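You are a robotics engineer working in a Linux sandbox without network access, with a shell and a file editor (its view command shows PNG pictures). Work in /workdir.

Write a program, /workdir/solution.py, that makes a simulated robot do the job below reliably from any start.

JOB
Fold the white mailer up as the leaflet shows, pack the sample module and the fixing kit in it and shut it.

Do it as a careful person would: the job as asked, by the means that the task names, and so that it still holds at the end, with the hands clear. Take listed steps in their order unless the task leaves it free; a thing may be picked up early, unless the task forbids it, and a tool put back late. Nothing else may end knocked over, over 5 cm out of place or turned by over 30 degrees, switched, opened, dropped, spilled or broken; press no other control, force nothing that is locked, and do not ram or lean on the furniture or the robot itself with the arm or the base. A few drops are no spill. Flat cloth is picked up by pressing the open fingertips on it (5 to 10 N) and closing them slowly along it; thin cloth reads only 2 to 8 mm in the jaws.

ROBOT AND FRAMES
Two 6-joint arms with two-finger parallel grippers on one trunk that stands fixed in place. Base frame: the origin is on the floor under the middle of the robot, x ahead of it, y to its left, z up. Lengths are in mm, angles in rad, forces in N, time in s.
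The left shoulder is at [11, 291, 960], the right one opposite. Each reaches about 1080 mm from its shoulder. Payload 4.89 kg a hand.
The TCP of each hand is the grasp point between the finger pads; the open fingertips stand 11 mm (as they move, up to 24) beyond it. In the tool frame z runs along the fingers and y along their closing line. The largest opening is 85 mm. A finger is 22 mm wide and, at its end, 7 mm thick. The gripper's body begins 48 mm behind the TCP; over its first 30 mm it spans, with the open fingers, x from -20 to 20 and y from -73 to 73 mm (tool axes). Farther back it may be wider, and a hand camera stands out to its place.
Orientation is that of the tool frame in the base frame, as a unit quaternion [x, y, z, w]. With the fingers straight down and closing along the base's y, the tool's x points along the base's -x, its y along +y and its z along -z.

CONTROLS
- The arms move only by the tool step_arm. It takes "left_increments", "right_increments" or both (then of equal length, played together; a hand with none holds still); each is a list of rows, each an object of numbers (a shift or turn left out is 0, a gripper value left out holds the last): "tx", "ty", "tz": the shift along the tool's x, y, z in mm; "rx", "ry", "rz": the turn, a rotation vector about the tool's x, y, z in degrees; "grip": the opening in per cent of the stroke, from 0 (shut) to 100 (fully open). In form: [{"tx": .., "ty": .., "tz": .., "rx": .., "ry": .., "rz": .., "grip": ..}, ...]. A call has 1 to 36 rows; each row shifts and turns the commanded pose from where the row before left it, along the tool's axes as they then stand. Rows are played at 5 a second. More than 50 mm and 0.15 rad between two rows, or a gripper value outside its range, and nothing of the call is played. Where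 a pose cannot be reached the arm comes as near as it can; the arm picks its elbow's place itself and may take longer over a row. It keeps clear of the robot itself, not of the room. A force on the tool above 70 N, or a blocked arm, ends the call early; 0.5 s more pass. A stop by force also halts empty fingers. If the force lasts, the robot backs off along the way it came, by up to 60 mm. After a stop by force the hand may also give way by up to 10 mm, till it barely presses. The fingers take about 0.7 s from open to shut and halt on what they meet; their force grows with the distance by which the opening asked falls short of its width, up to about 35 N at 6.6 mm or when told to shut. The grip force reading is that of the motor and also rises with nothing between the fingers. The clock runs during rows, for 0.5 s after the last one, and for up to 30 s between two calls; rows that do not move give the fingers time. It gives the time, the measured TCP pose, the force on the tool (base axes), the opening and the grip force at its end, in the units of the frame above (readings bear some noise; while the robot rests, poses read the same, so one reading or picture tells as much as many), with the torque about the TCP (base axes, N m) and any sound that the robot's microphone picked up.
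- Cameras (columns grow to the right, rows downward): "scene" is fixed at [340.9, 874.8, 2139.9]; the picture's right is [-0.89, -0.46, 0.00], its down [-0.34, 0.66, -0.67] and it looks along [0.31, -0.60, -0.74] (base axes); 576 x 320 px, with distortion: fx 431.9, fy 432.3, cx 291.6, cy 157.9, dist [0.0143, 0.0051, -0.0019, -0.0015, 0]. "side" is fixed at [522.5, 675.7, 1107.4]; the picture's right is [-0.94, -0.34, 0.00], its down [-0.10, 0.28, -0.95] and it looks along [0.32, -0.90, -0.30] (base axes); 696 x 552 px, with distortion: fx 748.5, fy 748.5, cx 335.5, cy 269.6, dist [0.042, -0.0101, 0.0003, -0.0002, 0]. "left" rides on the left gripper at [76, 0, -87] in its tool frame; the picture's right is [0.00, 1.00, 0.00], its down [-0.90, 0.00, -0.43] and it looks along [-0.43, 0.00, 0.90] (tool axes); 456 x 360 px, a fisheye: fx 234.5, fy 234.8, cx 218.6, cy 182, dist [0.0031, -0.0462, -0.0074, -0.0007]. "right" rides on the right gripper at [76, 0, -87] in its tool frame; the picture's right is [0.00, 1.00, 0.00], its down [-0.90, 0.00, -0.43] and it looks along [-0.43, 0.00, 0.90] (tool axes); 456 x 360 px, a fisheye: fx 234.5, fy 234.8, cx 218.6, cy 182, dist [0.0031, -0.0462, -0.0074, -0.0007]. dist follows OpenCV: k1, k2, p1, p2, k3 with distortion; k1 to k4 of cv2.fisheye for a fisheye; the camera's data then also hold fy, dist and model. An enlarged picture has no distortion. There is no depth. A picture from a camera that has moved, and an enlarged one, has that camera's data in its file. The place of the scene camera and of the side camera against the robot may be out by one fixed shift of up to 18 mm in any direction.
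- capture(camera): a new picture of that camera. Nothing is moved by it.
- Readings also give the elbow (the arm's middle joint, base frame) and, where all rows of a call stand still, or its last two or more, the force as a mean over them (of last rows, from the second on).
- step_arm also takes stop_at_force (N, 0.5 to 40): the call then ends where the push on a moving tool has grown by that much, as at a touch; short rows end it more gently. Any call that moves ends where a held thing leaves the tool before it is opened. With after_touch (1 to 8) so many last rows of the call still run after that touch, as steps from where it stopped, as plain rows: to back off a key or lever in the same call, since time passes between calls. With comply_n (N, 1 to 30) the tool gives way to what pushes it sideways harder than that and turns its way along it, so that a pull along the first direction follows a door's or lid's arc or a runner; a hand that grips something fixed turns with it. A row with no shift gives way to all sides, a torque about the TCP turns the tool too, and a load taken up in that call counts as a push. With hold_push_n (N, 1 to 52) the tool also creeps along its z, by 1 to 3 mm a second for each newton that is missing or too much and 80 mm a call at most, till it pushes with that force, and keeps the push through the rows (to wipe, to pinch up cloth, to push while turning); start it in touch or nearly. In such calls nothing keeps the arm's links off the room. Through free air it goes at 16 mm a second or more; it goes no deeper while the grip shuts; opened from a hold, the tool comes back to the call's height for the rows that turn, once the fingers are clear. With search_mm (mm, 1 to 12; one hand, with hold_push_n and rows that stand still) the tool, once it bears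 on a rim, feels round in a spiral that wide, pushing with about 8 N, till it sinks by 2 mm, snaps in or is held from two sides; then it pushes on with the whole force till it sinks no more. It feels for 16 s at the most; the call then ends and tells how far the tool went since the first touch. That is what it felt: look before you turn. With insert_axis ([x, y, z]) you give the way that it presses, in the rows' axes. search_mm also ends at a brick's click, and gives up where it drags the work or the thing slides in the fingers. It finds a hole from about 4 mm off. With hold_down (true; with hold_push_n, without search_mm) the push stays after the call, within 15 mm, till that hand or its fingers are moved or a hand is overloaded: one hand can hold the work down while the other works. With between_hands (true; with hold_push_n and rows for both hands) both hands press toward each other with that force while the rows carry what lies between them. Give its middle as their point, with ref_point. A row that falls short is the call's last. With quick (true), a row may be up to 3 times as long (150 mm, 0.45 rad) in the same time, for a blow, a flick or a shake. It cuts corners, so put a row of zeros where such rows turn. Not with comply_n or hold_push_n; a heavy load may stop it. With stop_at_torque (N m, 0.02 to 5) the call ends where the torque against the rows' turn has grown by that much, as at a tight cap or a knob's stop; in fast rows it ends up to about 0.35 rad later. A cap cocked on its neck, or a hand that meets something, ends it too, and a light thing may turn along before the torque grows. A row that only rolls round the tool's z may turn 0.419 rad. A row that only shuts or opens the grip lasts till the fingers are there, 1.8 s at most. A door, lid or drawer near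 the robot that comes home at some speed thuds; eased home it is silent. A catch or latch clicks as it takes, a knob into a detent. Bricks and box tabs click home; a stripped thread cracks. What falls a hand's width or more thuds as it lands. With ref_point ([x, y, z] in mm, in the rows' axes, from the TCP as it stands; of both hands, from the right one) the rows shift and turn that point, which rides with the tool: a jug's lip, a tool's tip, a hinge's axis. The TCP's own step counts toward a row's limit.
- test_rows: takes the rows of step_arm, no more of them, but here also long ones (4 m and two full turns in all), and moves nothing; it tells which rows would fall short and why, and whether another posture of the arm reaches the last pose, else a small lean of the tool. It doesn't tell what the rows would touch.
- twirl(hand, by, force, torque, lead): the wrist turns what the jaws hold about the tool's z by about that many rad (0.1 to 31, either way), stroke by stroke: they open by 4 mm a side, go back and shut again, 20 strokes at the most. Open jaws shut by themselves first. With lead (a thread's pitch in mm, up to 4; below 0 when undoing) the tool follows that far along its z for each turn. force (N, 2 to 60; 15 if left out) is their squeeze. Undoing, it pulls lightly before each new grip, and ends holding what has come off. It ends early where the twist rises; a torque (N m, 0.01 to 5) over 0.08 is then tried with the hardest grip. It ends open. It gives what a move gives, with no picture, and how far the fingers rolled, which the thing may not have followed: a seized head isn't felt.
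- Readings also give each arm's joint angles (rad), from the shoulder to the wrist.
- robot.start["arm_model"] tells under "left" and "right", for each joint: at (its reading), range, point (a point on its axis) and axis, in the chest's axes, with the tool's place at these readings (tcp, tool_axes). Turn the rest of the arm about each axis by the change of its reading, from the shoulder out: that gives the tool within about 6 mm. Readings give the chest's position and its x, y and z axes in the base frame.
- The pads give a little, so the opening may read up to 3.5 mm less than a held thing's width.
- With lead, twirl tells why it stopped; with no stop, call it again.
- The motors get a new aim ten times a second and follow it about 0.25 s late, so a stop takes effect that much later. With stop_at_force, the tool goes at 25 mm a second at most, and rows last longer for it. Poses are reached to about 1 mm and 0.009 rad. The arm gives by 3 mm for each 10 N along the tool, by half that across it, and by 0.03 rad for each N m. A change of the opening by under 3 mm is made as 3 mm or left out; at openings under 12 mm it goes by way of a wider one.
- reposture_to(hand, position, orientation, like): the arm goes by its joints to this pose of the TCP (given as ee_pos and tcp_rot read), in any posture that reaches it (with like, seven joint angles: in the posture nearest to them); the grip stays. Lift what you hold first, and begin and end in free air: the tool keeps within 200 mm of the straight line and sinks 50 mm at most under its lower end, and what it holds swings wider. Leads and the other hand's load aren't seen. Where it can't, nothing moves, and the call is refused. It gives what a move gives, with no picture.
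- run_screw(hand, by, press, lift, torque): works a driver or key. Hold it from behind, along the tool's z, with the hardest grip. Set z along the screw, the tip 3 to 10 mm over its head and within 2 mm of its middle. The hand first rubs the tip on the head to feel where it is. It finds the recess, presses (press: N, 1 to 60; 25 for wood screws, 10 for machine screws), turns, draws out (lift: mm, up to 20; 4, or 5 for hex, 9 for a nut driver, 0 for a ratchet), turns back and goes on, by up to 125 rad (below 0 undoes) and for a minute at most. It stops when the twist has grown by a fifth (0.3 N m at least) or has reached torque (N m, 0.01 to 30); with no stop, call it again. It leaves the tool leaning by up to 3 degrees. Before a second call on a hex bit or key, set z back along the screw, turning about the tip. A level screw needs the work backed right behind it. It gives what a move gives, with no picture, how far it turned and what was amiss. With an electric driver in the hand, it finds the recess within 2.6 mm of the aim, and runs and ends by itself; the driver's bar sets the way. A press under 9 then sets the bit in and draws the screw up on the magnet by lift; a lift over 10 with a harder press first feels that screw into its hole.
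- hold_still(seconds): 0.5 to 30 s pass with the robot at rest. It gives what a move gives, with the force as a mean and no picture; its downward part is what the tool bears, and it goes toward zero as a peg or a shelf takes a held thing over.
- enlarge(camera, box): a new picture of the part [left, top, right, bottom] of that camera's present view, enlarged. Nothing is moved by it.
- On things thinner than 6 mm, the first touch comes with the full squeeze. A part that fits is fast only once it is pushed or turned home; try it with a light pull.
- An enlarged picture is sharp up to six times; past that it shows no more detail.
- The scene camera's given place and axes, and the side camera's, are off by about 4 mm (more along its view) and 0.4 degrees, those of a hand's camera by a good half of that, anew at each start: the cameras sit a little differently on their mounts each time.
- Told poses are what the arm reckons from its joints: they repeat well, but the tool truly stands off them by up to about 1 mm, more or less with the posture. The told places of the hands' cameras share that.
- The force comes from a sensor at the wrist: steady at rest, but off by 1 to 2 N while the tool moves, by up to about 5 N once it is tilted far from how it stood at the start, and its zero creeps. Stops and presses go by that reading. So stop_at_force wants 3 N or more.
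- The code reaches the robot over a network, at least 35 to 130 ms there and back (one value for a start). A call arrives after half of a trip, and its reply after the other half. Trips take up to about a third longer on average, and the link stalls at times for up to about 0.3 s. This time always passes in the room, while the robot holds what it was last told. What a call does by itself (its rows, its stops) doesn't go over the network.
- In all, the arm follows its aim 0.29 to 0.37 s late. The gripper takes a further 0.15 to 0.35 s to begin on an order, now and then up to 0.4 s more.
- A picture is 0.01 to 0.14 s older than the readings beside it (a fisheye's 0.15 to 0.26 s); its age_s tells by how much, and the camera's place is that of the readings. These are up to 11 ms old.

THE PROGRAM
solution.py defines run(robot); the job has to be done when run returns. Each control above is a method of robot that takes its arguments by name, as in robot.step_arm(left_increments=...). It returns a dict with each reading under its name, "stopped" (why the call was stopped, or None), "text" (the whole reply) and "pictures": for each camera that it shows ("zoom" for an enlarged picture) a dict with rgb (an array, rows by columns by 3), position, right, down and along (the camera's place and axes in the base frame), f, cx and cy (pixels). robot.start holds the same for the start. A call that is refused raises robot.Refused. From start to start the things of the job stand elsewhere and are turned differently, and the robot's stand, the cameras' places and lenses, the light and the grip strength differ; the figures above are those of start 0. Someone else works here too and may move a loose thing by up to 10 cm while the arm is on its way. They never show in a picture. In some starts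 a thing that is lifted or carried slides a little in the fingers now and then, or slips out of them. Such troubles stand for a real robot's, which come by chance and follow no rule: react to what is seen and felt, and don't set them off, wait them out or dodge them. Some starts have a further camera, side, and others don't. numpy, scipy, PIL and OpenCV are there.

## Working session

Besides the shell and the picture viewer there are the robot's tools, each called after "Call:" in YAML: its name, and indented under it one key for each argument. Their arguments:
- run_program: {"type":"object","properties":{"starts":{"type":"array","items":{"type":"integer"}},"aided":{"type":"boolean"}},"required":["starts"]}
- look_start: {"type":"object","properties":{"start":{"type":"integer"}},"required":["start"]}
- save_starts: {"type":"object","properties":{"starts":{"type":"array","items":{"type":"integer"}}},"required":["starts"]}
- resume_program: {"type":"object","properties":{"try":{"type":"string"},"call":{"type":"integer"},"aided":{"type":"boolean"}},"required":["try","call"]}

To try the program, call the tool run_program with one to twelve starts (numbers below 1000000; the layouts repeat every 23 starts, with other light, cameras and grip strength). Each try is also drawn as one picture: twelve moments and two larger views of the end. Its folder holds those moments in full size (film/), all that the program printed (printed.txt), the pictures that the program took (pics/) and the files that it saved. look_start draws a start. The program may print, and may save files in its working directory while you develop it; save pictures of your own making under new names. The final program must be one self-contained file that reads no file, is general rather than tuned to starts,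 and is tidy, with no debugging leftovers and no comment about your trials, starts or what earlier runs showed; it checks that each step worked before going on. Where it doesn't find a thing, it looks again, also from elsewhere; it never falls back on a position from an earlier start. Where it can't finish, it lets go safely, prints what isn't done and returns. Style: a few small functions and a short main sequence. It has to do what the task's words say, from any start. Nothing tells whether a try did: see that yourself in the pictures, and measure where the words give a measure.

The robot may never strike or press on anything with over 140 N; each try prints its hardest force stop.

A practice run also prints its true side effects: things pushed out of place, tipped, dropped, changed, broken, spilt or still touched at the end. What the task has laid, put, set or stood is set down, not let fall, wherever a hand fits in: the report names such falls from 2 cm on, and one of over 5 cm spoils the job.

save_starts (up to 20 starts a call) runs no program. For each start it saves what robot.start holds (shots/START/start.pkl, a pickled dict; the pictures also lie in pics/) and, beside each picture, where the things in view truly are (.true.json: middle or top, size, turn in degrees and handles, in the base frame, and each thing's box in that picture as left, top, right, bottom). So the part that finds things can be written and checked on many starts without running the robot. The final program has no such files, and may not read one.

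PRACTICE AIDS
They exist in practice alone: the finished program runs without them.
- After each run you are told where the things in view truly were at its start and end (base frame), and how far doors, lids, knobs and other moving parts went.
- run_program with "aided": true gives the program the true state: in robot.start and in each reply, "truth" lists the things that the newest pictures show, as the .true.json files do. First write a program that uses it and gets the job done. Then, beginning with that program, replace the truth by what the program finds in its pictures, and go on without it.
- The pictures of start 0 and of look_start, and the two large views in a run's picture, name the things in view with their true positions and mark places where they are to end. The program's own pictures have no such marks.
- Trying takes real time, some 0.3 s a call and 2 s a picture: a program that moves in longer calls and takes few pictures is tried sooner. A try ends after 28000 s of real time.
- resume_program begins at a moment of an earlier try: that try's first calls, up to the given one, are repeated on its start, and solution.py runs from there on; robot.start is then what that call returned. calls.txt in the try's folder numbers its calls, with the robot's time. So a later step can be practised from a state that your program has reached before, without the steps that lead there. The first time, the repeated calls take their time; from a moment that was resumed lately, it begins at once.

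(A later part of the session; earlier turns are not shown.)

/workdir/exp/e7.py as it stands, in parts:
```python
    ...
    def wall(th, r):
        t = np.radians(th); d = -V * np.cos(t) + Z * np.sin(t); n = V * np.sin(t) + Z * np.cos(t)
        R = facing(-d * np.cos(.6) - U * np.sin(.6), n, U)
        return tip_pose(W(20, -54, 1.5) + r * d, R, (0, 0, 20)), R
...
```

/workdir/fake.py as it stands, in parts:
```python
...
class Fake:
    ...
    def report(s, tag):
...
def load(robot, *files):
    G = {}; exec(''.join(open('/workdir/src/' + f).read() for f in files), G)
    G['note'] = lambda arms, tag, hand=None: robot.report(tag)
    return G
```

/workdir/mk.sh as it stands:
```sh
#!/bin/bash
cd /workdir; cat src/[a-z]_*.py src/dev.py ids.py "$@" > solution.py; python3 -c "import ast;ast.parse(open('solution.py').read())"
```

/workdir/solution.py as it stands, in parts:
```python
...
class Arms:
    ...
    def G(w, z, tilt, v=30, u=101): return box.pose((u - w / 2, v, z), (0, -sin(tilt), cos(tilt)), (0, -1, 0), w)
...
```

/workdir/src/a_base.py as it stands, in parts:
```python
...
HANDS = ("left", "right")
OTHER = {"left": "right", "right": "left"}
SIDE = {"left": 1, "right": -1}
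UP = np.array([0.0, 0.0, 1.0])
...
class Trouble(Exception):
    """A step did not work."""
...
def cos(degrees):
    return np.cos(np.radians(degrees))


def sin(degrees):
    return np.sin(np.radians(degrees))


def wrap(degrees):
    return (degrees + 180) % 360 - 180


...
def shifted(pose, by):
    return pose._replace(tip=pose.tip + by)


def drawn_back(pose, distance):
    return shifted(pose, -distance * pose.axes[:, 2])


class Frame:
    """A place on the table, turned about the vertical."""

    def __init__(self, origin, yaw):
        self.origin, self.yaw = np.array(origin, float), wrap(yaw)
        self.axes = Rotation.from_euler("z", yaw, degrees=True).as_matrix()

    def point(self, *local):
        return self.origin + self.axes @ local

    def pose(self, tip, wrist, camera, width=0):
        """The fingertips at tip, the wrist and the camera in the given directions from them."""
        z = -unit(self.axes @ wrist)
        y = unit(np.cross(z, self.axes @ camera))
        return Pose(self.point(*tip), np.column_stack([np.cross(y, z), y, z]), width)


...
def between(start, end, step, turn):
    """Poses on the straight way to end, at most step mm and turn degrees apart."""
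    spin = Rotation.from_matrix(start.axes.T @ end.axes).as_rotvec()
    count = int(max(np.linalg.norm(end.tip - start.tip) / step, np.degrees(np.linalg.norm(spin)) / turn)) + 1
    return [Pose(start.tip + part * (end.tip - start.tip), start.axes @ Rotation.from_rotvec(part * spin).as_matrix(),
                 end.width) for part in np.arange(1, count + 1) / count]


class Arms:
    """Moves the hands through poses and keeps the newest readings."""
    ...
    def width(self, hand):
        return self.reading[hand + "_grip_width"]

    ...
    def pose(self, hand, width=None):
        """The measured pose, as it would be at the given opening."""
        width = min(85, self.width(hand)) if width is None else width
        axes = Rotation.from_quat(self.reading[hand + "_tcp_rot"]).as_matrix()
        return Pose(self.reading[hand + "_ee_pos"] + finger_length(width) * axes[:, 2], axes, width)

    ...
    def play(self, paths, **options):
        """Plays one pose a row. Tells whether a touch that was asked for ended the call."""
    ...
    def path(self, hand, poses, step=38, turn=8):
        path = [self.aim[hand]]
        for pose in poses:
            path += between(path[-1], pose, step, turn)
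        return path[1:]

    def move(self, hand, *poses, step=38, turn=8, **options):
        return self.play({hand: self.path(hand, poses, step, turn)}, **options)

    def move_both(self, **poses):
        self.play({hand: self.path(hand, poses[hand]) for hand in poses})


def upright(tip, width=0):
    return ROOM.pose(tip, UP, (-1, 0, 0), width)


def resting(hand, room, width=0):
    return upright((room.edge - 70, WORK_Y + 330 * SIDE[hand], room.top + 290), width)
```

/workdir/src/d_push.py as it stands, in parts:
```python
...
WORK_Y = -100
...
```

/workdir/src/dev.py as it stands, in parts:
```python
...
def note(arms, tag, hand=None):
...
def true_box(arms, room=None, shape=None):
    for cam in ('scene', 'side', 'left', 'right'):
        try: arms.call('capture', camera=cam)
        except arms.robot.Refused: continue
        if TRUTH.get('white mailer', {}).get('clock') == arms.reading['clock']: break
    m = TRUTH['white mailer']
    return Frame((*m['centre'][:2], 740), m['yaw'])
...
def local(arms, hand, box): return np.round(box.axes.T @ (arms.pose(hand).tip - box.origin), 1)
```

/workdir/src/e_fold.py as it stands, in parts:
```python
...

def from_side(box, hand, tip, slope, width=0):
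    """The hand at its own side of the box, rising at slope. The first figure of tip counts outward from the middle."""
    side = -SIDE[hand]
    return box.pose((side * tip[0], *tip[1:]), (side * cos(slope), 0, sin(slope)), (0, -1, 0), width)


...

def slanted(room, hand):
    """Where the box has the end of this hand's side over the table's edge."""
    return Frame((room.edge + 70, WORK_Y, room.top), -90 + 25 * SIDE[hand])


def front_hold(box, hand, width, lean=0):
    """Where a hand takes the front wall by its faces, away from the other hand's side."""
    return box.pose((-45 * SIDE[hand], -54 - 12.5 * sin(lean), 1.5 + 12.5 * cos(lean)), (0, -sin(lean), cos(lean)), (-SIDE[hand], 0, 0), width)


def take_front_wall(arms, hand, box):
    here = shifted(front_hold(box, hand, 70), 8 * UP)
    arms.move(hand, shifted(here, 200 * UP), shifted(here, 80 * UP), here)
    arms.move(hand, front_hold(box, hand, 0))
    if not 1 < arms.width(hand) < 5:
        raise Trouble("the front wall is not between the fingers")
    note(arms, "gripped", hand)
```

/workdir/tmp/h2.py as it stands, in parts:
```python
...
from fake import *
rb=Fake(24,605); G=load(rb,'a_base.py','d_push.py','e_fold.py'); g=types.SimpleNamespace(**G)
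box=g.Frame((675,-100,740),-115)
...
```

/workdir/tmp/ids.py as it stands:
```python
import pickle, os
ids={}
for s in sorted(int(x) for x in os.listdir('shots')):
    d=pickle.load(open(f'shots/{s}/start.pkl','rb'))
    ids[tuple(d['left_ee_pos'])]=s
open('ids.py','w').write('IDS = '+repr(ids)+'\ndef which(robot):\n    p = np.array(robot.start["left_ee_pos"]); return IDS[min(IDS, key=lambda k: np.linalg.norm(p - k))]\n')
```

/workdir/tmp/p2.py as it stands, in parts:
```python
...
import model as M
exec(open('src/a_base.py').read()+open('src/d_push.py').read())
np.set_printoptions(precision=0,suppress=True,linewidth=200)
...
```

View /workdir/runs/028_start24/snaps.png

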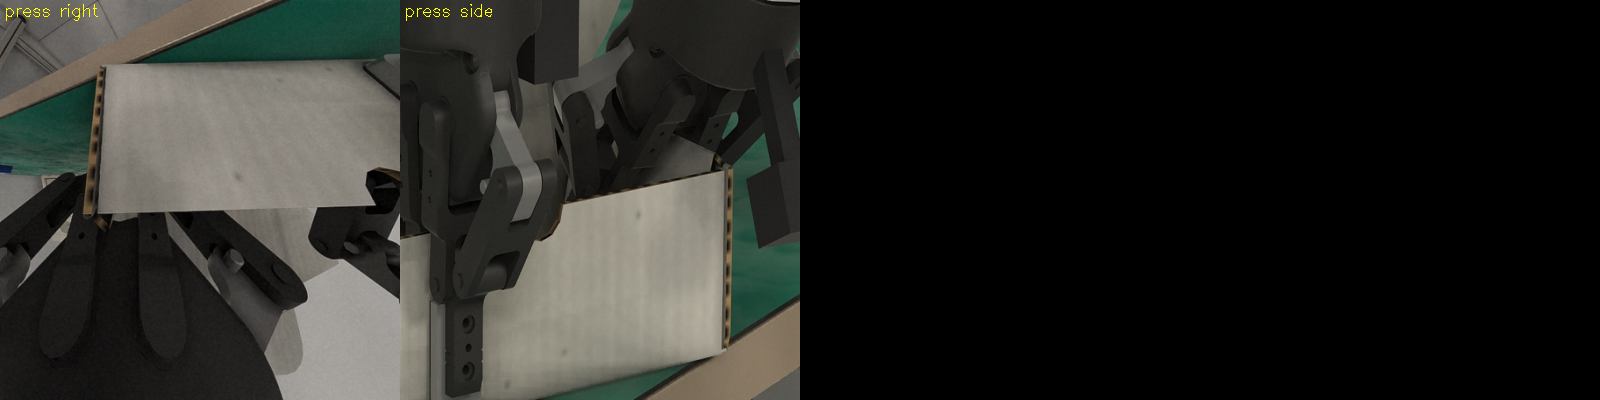

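```bash
cd /workdir
python3 - <<'E'
s=open('src/a_base.py').read()
s=s.replace('''    """A place on the table, turned about the vertical."""

    def __init__(self, origin, yaw):
        self.origin, self.yaw = np.array(origin, float), wrap(yaw)
        self.axes = Rotation.from_euler("z", yaw, degrees=True).as_matrix()
''','''    """A place, turned about the vertical by yaw and then about its own second axis by roll."""

    def __init__(self, origin, yaw, roll=0):
        self.origin, self.yaw = np.array(origin, float), wrap(yaw)
        self.axes = Rotation.from_euler("ZY", (yaw, roll), degrees=True).as_matrix()
''')
open('src/a_base.py','w').write(s)
s=open('src/e_fold.py').read()
a=s.index("def from_side")
s=s[:a]+'''def slanted(room, hand):
    """Where the box has the end of this hand's side over the table's edge."""
    return Frame((room.edge + 70, WORK_Y, room.top), -90 + 25 * SIDE[hand])


def workplace(room):
    return Frame((room.edge + 115, WORK_Y, room.top), -90)


def front_hold(box, hand, width=0, lean=15):
    """Where a hand takes the front wall by its faces, away from the other hand's side."""
    along = np.array((0, -sin(lean), cos(lean)))
    return box.pose((-45 * SIDE[hand], -54, 1.5) + 12.5 * along, along, (-SIDE[hand], 0, 0), width)


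def take_front_wall(arms, hand, box):
    here = drawn_back(front_hold(box, hand, 60), 7)
    arms.move(hand, shifted(drawn_back(here, 80), 110 * UP), drawn_back(here, 80), here)
    arms.move(hand, front_hold(box, hand))
    if not 1 < arms.width(hand) < 5:
        raise Trouble("the front wall is not between the fingers")
    note(arms, "gripped", hand)


def let_go(arms, hand, *onward):
    arms.move(hand, drawn_back(arms.aim[hand]._replace(width=44), 3))
    arms.move(hand, drawn_back(arms.aim[hand], 90), *onward)


def from_side(box, hand, tip, slope, width=0, swing=0):
    """The hand at its own side of the box, rising at slope. The first figure of tip counts outward from the middle."""
    side = -SIDE[hand]
    wrist = (side * cos(slope) * cos(swing), cos(slope) * sin(swing), sin(slope))
    return box.pose((side * tip[0], *tip[1:]), wrist, (side * sin(swing), -cos(swing), 0), width)


def beside(box, hand):
    return from_side(box, hand, (215, -60, 170), 45)


def fold_ear(arms, hand, box, end):
    """Pushes the ear of the front (end -1) or back (end 1) wall round onto that wall, so that it springs back square."""
    track = [(75, -30, 0), (34, -30, 0), (34, -5, 0), (26, 15, 0), (12, 28, 3), (-5, 33, 6), (-22, 30, 9), (-30, 23, 10),
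             (-34, 17.5, 10), (-25, 28, 10), (-5, 35, 6), (25, 37, 0), (75, 37, 0)]
    poses = [from_side(box, hand, (95 + out, end * (59 - inward), 22), 32, swing=-end * swing) for out, inward, swing in track]
    arms.move(hand, poses[0])
    arms.move(hand, *poses[1:9], step=12); note(arms, "ear", hand)
    arms.move(hand, *poses[9:], step=20); note(arms, "left", hand)


def leading_finger(box, hand, out, along, height, slope, width):
    """The hand with the inner face of its inner finger's tip at a place measured from the side wall's foot."""
    return from_side(box, hand, (98 + out + width / 2 * sin(slope), along, height - width / 2 * cos(slope)), slope, width)


def raise_side_wall(arms, hand, box):
    """The other hand, which has the front wall, tips the box so that this one gets under its side wall."""
    holder, side = OTHER[hand], -SIDE[hand]
    tipped = Frame(box.point(-98 * side * (1 - cos(14)), 0, 98 * sin(14)), box.yaw, -14 * side)
    keys = [(175, 14), (112, 14), (106, 32), (92, 58), (66, 72), (36, 66), (14, 60), (2, 58), (25, 58), (75, 40), (150, 55)]
    poses = [leading_finger(box, hand, out, -15, height, 40, 0) for out, height in keys]
    arms.move(hand, shifted(poses[0], 40 * UP), poses[0])
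    arms.move(holder, front_hold(tipped, holder), turn=4); note(arms, "tipped", holder)
    arms.move(hand, poses[1], step=20)
    arms.move(holder, front_hold(box, holder), turn=4); note(arms, "level", holder)
    arms.move(hand, *poses[2:8], step=14); note(arms, "up", hand)
    arms.move(hand, *poses[8:], beside(box, hand), step=30); note(arms, "off", hand)


def square_walls(arms, hand, box):
    """Draws the back ear down till the fingertip sits between both ears, and so holds both long walls upright."""
    track = [(33, 190), (33, 72), (32, 63), (14, 55), (3, 48)]
    poses = [box.pose((-95 * SIDE[hand], along, height), (0, -sin(10), cos(10)), (0, -1, 0)) for along, height in track]
    arms.move(hand, *poses[:2])
    arms.move(hand, *poses[2:4], step=4); note(arms, "drawn", hand)
    arms.move(hand, poses[4], step=4); note(arms, "notch", hand)
    arms.play({hand: [arms.aim[hand]] * 7}, hold_push_n=20, hold_down=True, insert_axis=list(poses[0].axes.T @ -UP))
    note(arms, f"pressed {local(arms, hand, box)}", hand)


def roll_side_wall(arms, hand, box):
    lift = [(150, -15, 55, 40, 0), (100, -15, 55, 40, 0), (75, -15, 82, 40, 0), (50, -15, 98, 40, 24), (25, -15, 107, 40, 48)]
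    over = [(5, -10, 110, 45, 48), (-18, -5, 105, 55, 48), (-36, -5, 92, 65, 48)]
    down = [(-43, -5, 72, 75, 48), (-44, -5, 55, 85, 48), (-43, -5, 36, 90, 48)]
    lift, over, down = ([leading_finger(box, hand, *key) for key in keys] for keys in (lift, over, down))
    arms.move(hand, beside(box, hand), lift[0])
    arms.move(hand, *lift[1:], step=14); note(arms, "84", hand)
    arms.move(hand, *over, step=10); note(arms, "over", hand)
    arms.move(hand, *down, step=8); note(arms, "down", hand)
    arms.move(hand, leading_finger(box, hand, -25, -5, 26, 90, 28), step=3); note(arms, "28", hand)
    arms.move(hand, leading_finger(box, hand, -13, -5, 22, 90, 17), step=3); note(arms, "17", hand)
    arms.move(hand, from_side(box, hand, (95, -5, 22), 90)); note(arms, "pinch", hand)


def fold_sides(arms, room, found):
    box = workplace(room)
    take_front_wall(arms, "left", found)
    arms.move("left", shifted(arms.aim["left"], 6 * UP), shifted(front_hold(box, "left"), 6 * UP), front_hold(box, "left"), step=20, turn=5)
    note(arms, "moved", "left")
    for hand in ("right", "left"):
        arms.move(hand, beside(box, hand))
        fold_ear(arms, hand, box, -1)
        fold_ear(arms, hand, box, 1)
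        raise_side_wall(arms, hand, box)
        if hand == "right":
            take_front_wall(arms, "right", box)
            let_go(arms, "left", shifted(beside(box, "left"), 40 * UP))
    arms.move("right", front_hold(box, "right", lean=0), turn=4); note(arms, "square", "right")
    square_walls(arms, "left", box)
    let_go(arms, "right", shifted(beside(box, "right"), 40 * UP)); note(arms, "free", "left")
    roll_side_wall(arms, "right", box)
    arms.move("left", shifted(arms.aim["left"], 130 * UP)); note(arms, "free", "right")
    roll_side_wall(arms, "left", box)
'''
open('src/e_fold.py','w').write(s)
s=open('fake.py').read()
s=s.replace("    G['note'] =","    G['local'] = lambda *a: ''\n    G['note'] =")
open('fake.py','w').write(s)
E
cat > tmp/f2.py <<'E'
import sys,types; sys.path.insert(0,'.')
from fake import *
rb=Fake(24,605); G=load(rb,'a_base.py','d_push.py','e_fold.py'); g=types.SimpleNamespace(**G)
room=types.SimpleNamespace(edge=605,top=740); arms=g.Arms(rb)
arms.move_both(left=[g.resting('left',room)],right=[g.resting('right',room)]); rb.report('rest')
g.fold_sides(arms,room,g.Frame((692,-109,740),-115)); print(rb.clock)
E
python3 tmp/f2.py
cat > exp/e12.py <<'E'
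def run(robot):
    arms = Arms(robot); room = types.SimpleNamespace(edge=605, top=740)
    for h in HANDS: arms.aim[h] = arms.pose(h, 0)
    try:
        box = true_box(arms); note(arms, 'look')
        fold_sides(arms, room, box)
        for h in HANDS: let_go(arms, h, resting(h, room)); note(arms, 'off', h)
        box = true_box(arms); note(arms, 'look')
    except Trouble as e:
        note(arms, f'TROUBLE {e}')
E
./mk.sh exp/e12.py
```

```text
44s row161 gripped hands(-10.7, 'block', 'block')
55s row203 ear hands(-10.7, 'block', 'block')
83s row304 drawn hands(33.1, 'coupler-', 'block')
84s row308 notch hands(26.0, 'coupler-', 'block')
86s row315 pressed  hands(26.0, 'coupler-', 'block')
91s row332 free hands(26.0, 'coupler-', 'block')
118.00000000000067
```

```bash
cd /workdir && python3 - <<'E'
s=open('src/e_fold.py').read()
s=s.replace("(-45 * SIDE[hand], -54, 1.5) + 12.5 * along, along, (-SIDE[hand], 0, 0), width)","(-45 * SIDE[hand], -54, 1.5) + 14 * along, along - (0.2 * SIDE[hand], 0, 0), (-SIDE[hand], 0, 0), width)")
open('src/e_fold.py','w').write(s)
E
python3 tmp/f2.py; ./mk.sh exp/e12.py; sed -n '83,88p' runs/022_start24/calls.txt
```

```text
43s row160 gripped hands(24.6, 'block', 'block')
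55s row201 ear hands(24.8, 'block', 'block')
117.40000000000067
83 178.6 s step_arm
84 182.3 s step_arm
85 185.7 s step_arm
86 185.8 s capture
87 190.9 s step_arm
88 192.8 s step_arm
```

Call:
resume_program:
  try: "022_start24"
  call: 85
  aided: true

```text
start 24: the program ran to its end; ended at 300 s after 49 calls; force stops 0; side effects: none; picture: runs/029_start24/film.png
truly, at the start (base frame, mm): white mailer middle [764.0, -138.0, 741.0], turned -90.0 degrees; sample module middle [703.0, 186.0, 752.0], turned 27.0 degrees; white mailer inside top [768.0, -138.0, 743.0], turned -90.0 degrees; fixing kit middle [701.0, -578.0, 749.0], turned -1.0 degrees; white mailer right inner wall middle [763.0, -340.0, 741.0], turned to 0.0 degrees (shut 90.0, open 0.0); white mailer left front ear middle [679.0, -19.0, 741.0], turned to -0.0 degrees (shut 90.0, open 0.0); white mailer right wall top middle [763.0, -305.0, 741.0], turned to 0.0 degrees (shut 90.0, open 0.0); white mailer right front ear middle [678.0, -257.0, 741.0], turned to -0.0 degrees (shut 90.0, open 0.0); white mailer left inner wall middle [765.0, 64.0, 741.0], turned to 0.0 degrees (shut 90.0, open 0.0); white mailer left wall top middle [765.0, 29.0, 741.0], turned to 0.0 degrees (shut 90.0, open 0.0); white mailer right outer wall middle [763.0, -269.0, 741.0], turned to -0.0 degrees (shut 90.0, open 0.0); white mailer left outer wall middle [764.0, -7.0, 741.0], turned to -0.0 degrees (shut 90.0, open 0.0)
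truly, at the end (base frame, mm): white mailer middle [738.0, 70.0, 741.0], turned -93.0 degrees; sample module middle [703.0, 244.0, 752.0], turned 24.0 degrees; white mailer inside top [742.0, 70.0, 743.0], turned -93.0 degrees; fixing kit middle [701.0, -578.0, 749.0], turned -1.0 degrees; white mailer right inner wall middle [728.0, -110.0, 803.0], turned to 1.3 degrees (shut 90.0, open 0.0); white mailer right wall top middle [730.0, -86.0, 777.0], turned to 16.0 degrees (shut 90.0, open 0.0); white mailer right lid wing middle [805.0, -44.0, 857.0], turned to 0.4 degrees (shut 90.0, open 0.0); white mailer tuck flap middle [823.0, 66.0, 938.0], turned to 0.2 degrees (shut 90.0, open 0.0); white mailer lid middle [812.0, 66.0, 857.0], turned to 2.5 degrees (shut 90.0, open 0.0); white mailer right outer wall middle [731.0, -56.0, 758.0], turned to 30.5 degrees (shut 90.0, open 0.0); white mailer right front ear middle [692.0, -24.0, 778.0], turned to 85.9 degrees (shut 90.0, open 0.0); white mailer right back ear middle [769.0, -29.0, 776.0], turned to 83.2 degrees (shut 90.0, open 0.0); white mailer front wall middle [675.0, 74.0, 772.0], turned to 72.5 degrees (shut 90.0, open 0.0); white mailer back wall middle [798.0, 67.0, 774.0], turned to 79.3 degrees (shut 90.0, open 0.0); white mailer left lid wing middle [818.0, 177.0, 857.0], turned to 0.1 degrees (shut 90.0, open 0.0); white mailer left front ear middle [703.0, 169.0, 778.0], turned to 85.3 degrees (shut 90.0, open 0.0)
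truly, parts that move: white mailer right inner wall turns from 90 (shut) to 0 (open) degrees: 0 at the start, 0 to 7 on the way, 1.3 at the end; white mailer left front ear turns from 90 (shut) to 0 (open) degrees: -0 at the start, -2.5 to 166.2 on the way, 85.3 at the end; white mailer right wall top turns from 90 (shut) to 0 (open) degrees: 0 at the start, 0 to 19.6 on the way, 16 at the end; white mailer right front ear turns from 90 (shut) to 0 (open) degrees: -0 at the start, -2.5 to 169.7 on the way, 85.9 at the end; white mailer left inner wall turns from 90 (shut) to 0 (open) degrees: 0 at the start, -75.8 to 5.4 on the way, -36.6 at the end; white mailer left wall top turns from 90 (shut) to 0 (open) degrees: 0 at the start, -0.8 to 15.4 on the way, -0.7 at the end; white mailer right outer wall turns from 90 (shut) to 0 (open) degrees: -0 at the start, -0 to 90.4 on the way, 30.5 at the end; white mailer left outer wall turns from 90 (shut) to 0 (open) degrees: -0 at the start, -0 to 103.8 on the way, 36.9 at the end
#1 look  L=3 lfe=-2 rfe=-2 rbe=-7 (698,-117,741;-113,0) 
#3 gripped F=0,-1,1 w=2.7 F=75 B=78 lbe=-8 (698,-117,742;-113,0) 
#4 moved F=-1,-1,2 w=2.7 (721,-100,742;-90,0) 
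#7 ear F=2,-3,-2 w=0.0 B=74 rfe=170 (720,-100,742;-90,0) 
#8 left F=2,-1,-2 w=0.0 rfe=86 
#10 ear F=0,-2,-2 w=0.0 B=68 rbe=163 (721,-100,742;-89,0) ?lbe
#11 left F=1,-1,-2 w=0.0 rbe=84 (720,-100,742;-90,0) 
#13 tipped F=0,-6,7 w=3.0 lo=3 lt=6 (721,-97,765;-90,9) ?rbe
#15 level F=0,2,4 w=3.0 lo=1 lt=1 ro=12 rt=8 ri=7 (722,-99,743;-89,1) 
#16 up F=1,-4,-2 w=0.0 ro=90 rt=1 ri=1 rfe=90 rbe=90 
#17 off F=2,-1,-2 w=0.0 rfe=86 rbe=84 ?ro
#19 gripped F=3,-1,0 w=3.0 ro=41 (720,-100,742;-89,1) 
#24 ear F=2,-1,2 w=0.0 lfe=166 (719,-100,742;-90,0) 
#25 left F=0,-2,2 w=0.0 lfe=85 (720,-100,742;-90,0) 
#27 ear F=-1,-2,2 w=0.0 lbe=166 (720,-101,742;-90,0) 
#28 left F=0,-3,2 w=0.0 lbe=85 
#30 tipped F=1,-1,-1 w=2.7 (719,-104,766;-90,14) ?lbe
#32 level F=2,-1,2 w=2.7 lo=11 lt=6 li=5 (718,-101,743;-90,1) 
#33 up F=-3,16,19 w=0.0 lo=104 lt=15 li=-76 lfe=155 lbe=139 (719,-103,741;-90,0) 
#34 off F=0,-2,1 w=0.0 B=66 lo=49 lt=-1 li=-37 lfe=86 lbe=85 (719,-100,742;-90,0) 
#35 square F=1,-1,0 w=2.7 F=90 (720,-100,742;-90,0) ?lo
#37 drawn F=-3,0,8 w=0.0 ?B
#38 notch F=-1,0,11 w=0.0 lo=32 ro=40 rbe=86 ?B
#39 pressed [-95.4   5.   51.5] F=-4,0,19 w=0.0 lo=24 ?B
#41 free F=-5,0,20 w=0.0 F=73 B=92 ?ro,rfe,rbe
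#43 84 F=1,-2,-2 w=47.9 B=82 lo=37 ro=61 rbe=84 (721,-87,754;-91,8) ?li
#44 over F=1,-1,-1 w=47.9 (733,-11,745;-92,2) ?li
#45 down F=0,-1,1 w=47.9 B=79 ro=22 rt=20 ri=3 (738,70,741;-93,0) ?lo,li
#46 28 F=0,0,0 w=28.1 ro=30 rt=16 ?lo,li
#47 17 F=0,0,0 w=17.1 ?lo,li
#48 pinch F=0,1,0 w=0.0 ?lo,li
#49 TROUBLE the left hand did not get to where it was sent  ?lo,li,lbe
```

```bash
cd /workdir && python3 - <<'E'
s=open('src/e_fold.py').read()
s=s.replace("tipped = Frame(box.point(-98 * side * (1 - cos(14)), 0, 98 * sin(14)), box.yaw, -14 * side)","tipped = Frame(box.point(-3 * side, 0, 32), box.yaw, -11 * side)")
s=s.replace("keys = [(175, 14), (112, 14), (106, 32), (92, 58), (66, 72), (36, 66), (14, 60), (2, 58), (25, 58), (75, 40), (150, 55)]",
 "keys = [(175, 14), (112, 14), (108, 32), (96, 58), (76, 83), (50, 99), (22, 107), (-6, 108), (40, 100), (80, 75), (105, 48), (160, 55)]")
a=s.index("def square_walls"); b=s.index("def roll_side_wall")
s=s[:a]+'''def square_walls(arms, hand, box):
    """Holds both long walls upright with one hand: one finger outside the front wall, the other on the back ear."""
    track = [(96, 20, 190, 85), (96, 22, 69, 85), (96, 29.5, 68, 85), (96, 29.5, 62.5, 85), (88, 19, 57, 75), (80, 10, 49.5, 66)]
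    poses = [box.pose((-SIDE[hand] * out, along - width / 2 * cos(7), height - width / 2 * sin(7)),
                      (0, -sin(7), cos(7)), (-SIDE[hand], 0, 0), width) for out, along, height, width in track]
    arms.move(hand, *poses[:2])
    arms.move(hand, *poses[2:4], step=4); note(arms, "landed", hand)
    arms.move(hand, *poses[4:], step=3); note(arms, "drawn", hand)
    arms.play({hand: [arms.aim[hand]] * 7}, hold_push_n=20, hold_down=True, insert_axis=list(poses[0].axes.T @ -UP))
    note(arms, f"pressed {local(arms, hand, box)}", hand)


'''+s[b:]
s=s.replace("""    arms.move("left", shifted(arms.aim["left"], 130 * UP)); note(arms, "free", "right")""","""    arms.move("left", drawn_back(arms.aim["left"], 130)); note(arms, "free", "right")""")
open('src/e_fold.py','w').write(s)
s=open('src/a_base.py').read()
s=s.replace("""                 end.width) for part in np.arange(1, count + 1) / count]""","""                 start.width + part * (end.width - start.width)) for part in np.arange(1, count + 1) / count]""")
open('src/a_base.py','w').write(s)
E
python3 tmp/f2.py; ./mk.sh exp/e12.py
```

```text
44s row163 gripped hands(24.6, 'block', 'block')
55s row204 ear hands(24.8, 'block', 'block')
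87s row319 drawn hands(38.9, 'block', 'block')
89s row326 pressed  hands(38.9, 'block', 'block')
93s row342 free hands(38.9, 'block', 'block')
102s row374 down hands(37.4, 'block', 'coupler+')
121.40000000000072
```

```bash
cd /workdir && ls && cat mk.sh && cat src/a_base.py && cat exp/e12.py
```

```text
exp
fake.py
ids.py
lib.py
mk.sh
model.py
pics
runs
shots
solution.py
src
start0
tmp
#!/bin/bash
cd /workdir; cat src/[a-z]_*.py src/dev.py ids.py "$@" > solution.py; python3 -c "import ast;ast.parse(open('solution.py').read())"
import re
from collections import namedtuple

import cv2
import numpy as np
from scipy.spatial.transform import Rotation

HANDS = ("left", "right")
OTHER = {"left": "right", "right": "left"}
SIDE = {"left": 1, "right": -1}
UP = np.array([0.0, 0.0, 1.0])

# A pose of a hand: the point between its fingertips, its tool axes and its opening.
Pose = namedtuple("Pose", "tip axes width")


class Trouble(Exception):
    """A step did not work."""


def unit(vector):
    return np.asarray(vector, float) / np.linalg.norm(vector)


def cos(degrees):
    return np.cos(np.radians(degrees))


def sin(degrees):
    return np.sin(np.radians(degrees))


def wrap(degrees):
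    return (degrees + 180) % 360 - 180


def finger_length(width):
    """How far the fingertips stand beyond the TCP at this opening."""
    return np.sqrt(57.5**2 - (width / 2 - 5.7) ** 2) - 33


def shifted(pose, by):
    return pose._replace(tip=pose.tip + by)


def drawn_back(pose, distance):
    return shifted(pose, -distance * pose.axes[:, 2])


class Frame:
    """A place, turned about the vertical by yaw and then about its own second axis by roll."""

    def __init__(self, origin, yaw, roll=0):
        self.origin, self.yaw = np.array(origin, float), wrap(yaw)
        self.axes = Rotation.from_euler("ZY", (yaw, roll), degrees=True).as_matrix()

    def point(self, *local):
        return self.origin + self.axes @ local

    def pose(self, tip, wrist, camera, width=0):
        """The fingertips at tip, the wrist and the camera in the given directions from them."""
        z = -unit(self.axes @ wrist)
        y = unit(np.cross(z, self.axes @ camera))
        return Pose(self.point(*tip), np.column_stack([np.cross(y, z), y, z]), width)


ROOM = Frame((0, 0, 0), 0)


def between(start, end, step, turn):
    """Poses on the straight way to end, at most step mm and turn degrees apart."""
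    spin = Rotation.from_matrix(start.axes.T @ end.axes).as_rotvec()
    count = int(max(np.linalg.norm(end.tip - start.tip) / step, np.degrees(np.linalg.norm(spin)) / turn)) + 1
    return [Pose(start.tip + part * (end.tip - start.tip), start.axes @ Rotation.from_rotvec(part * spin).as_matrix(),
                 start.width + part * (end.width - start.width)) for part in np.arange(1, count + 1) / count]


class Arms:
    """Moves the hands through poses and keeps the newest readings."""

    def __init__(self, robot):
        self.robot, self.reading = robot, robot.start
        self.aim = {hand: self.pose(hand) for hand in HANDS}

    def call(self, control, **arguments):
        reply = getattr(self.robot, control)(**arguments)
        if "left_ee_pos" in reply:
            self.reading = reply
        return reply

    def width(self, hand):
        return self.reading[hand + "_grip_width"]

    def force(self, hand):
        return np.array(self.reading[hand + "_ft_force"])

    def pose(self, hand, width=None):
        """The measured pose, as it would be at the given opening."""
        width = min(85, self.width(hand)) if width is None else width
        axes = Rotation.from_quat(self.reading[hand + "_tcp_rot"]).as_matrix()
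        return Pose(self.reading[hand + "_ee_pos"] + finger_length(width) * axes[:, 2], axes, width)

    def rows(self, hand, poses):
        rows = []
        for pose in poses:
            last = self.aim[hand]
            shift = drawn_back(pose, finger_length(pose.width)).tip - drawn_back(last, finger_length(last.width)).tip
            spin = Rotation.from_matrix(last.axes.T @ pose.axes).as_rotvec(degrees=True)
            row = dict(zip(("tx", "ty", "tz", "rx", "ry", "rz"), map(float, [*last.axes.T @ shift, *spin])))
            if pose.width != last.width:
                row["grip"] = float(pose.width / 0.85)
            rows.append(row)
            self.aim[hand] = pose
        return rows

    def play(self, paths, **options):
        """Plays one pose a row. Tells whether a touch that was asked for ended the call."""
        count = max(map(len, paths.values()))
        paths = {hand: path + path[-1:] * (count - len(path)) for hand, path in paths.items()}
        first = 0
        while first < count:
            rows = {hand + "_increments": self.rows(hand, path[first:first + 36]) for hand, path in paths.items()}
            stopped = self.call("step_arm", **rows, **options)["stopped"]
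            for hand in paths:
                self.follow(hand, stopped or "hold_push_n" in options)
            if not stopped:
                first += 36
            elif "as was asked" in stopped:
                return True
            elif "left the tool" in stopped:
                first += min(int(re.search(r"row (\d+)", stopped)[1]), count - first - 1, 36) or 1
            else:
                raise Trouble(stopped)
        return False

    def follow(self, hand, interrupted):
        """Takes the measured pose as the aim where the robot has done so, or where the free hand is off its aim."""
        aim = self.aim[hand]
        now = self.pose(hand, aim.width)
        off = np.linalg.norm(now.tip - aim.tip) + 40 * np.linalg.norm(now.axes - aim.axes)
        if interrupted or off > 20 or off > 3.5 and np.linalg.norm(self.force(hand)) < 5:
            self.aim[hand] = now
        if off > 20 and not interrupted:
            raise Trouble(f"the {hand} hand did not get to where it was sent")

    def path(self, hand, poses, step=38, turn=8):
        path = [self.aim[hand]]
        for pose in poses:
            path += between(path[-1], pose, step, turn)
        return path[1:]

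    def move(self, hand, *poses, step=38, turn=8, **options):
        return self.play({hand: self.path(hand, poses, step, turn)}, **options)

    def move_both(self, **poses):
        self.play({hand: self.path(hand, poses[hand]) for hand in poses})


def upright(tip, width=0):
    return ROOM.pose(tip, UP, (-1, 0, 0), width)


def resting(hand, room, width=0):
    return upright((room.edge - 70, WORK_Y + 330 * SIDE[hand], room.top + 290), width)
def run(robot):
    arms = Arms(robot); room = types.SimpleNamespace(edge=605, top=740)
    for h in HANDS: arms.aim[h] = arms.pose(h, 0)
    try:
        box = true_box(arms); note(arms, 'look')
        fold_sides(arms, room, box)
        for h in HANDS: let_go(arms, h, resting(h, room)); note(arms, 'off', h)
        box = true_box(arms); note(arms, 'look')
    except Trouble as e:
        note(arms, f'TROUBLE {e}')
```

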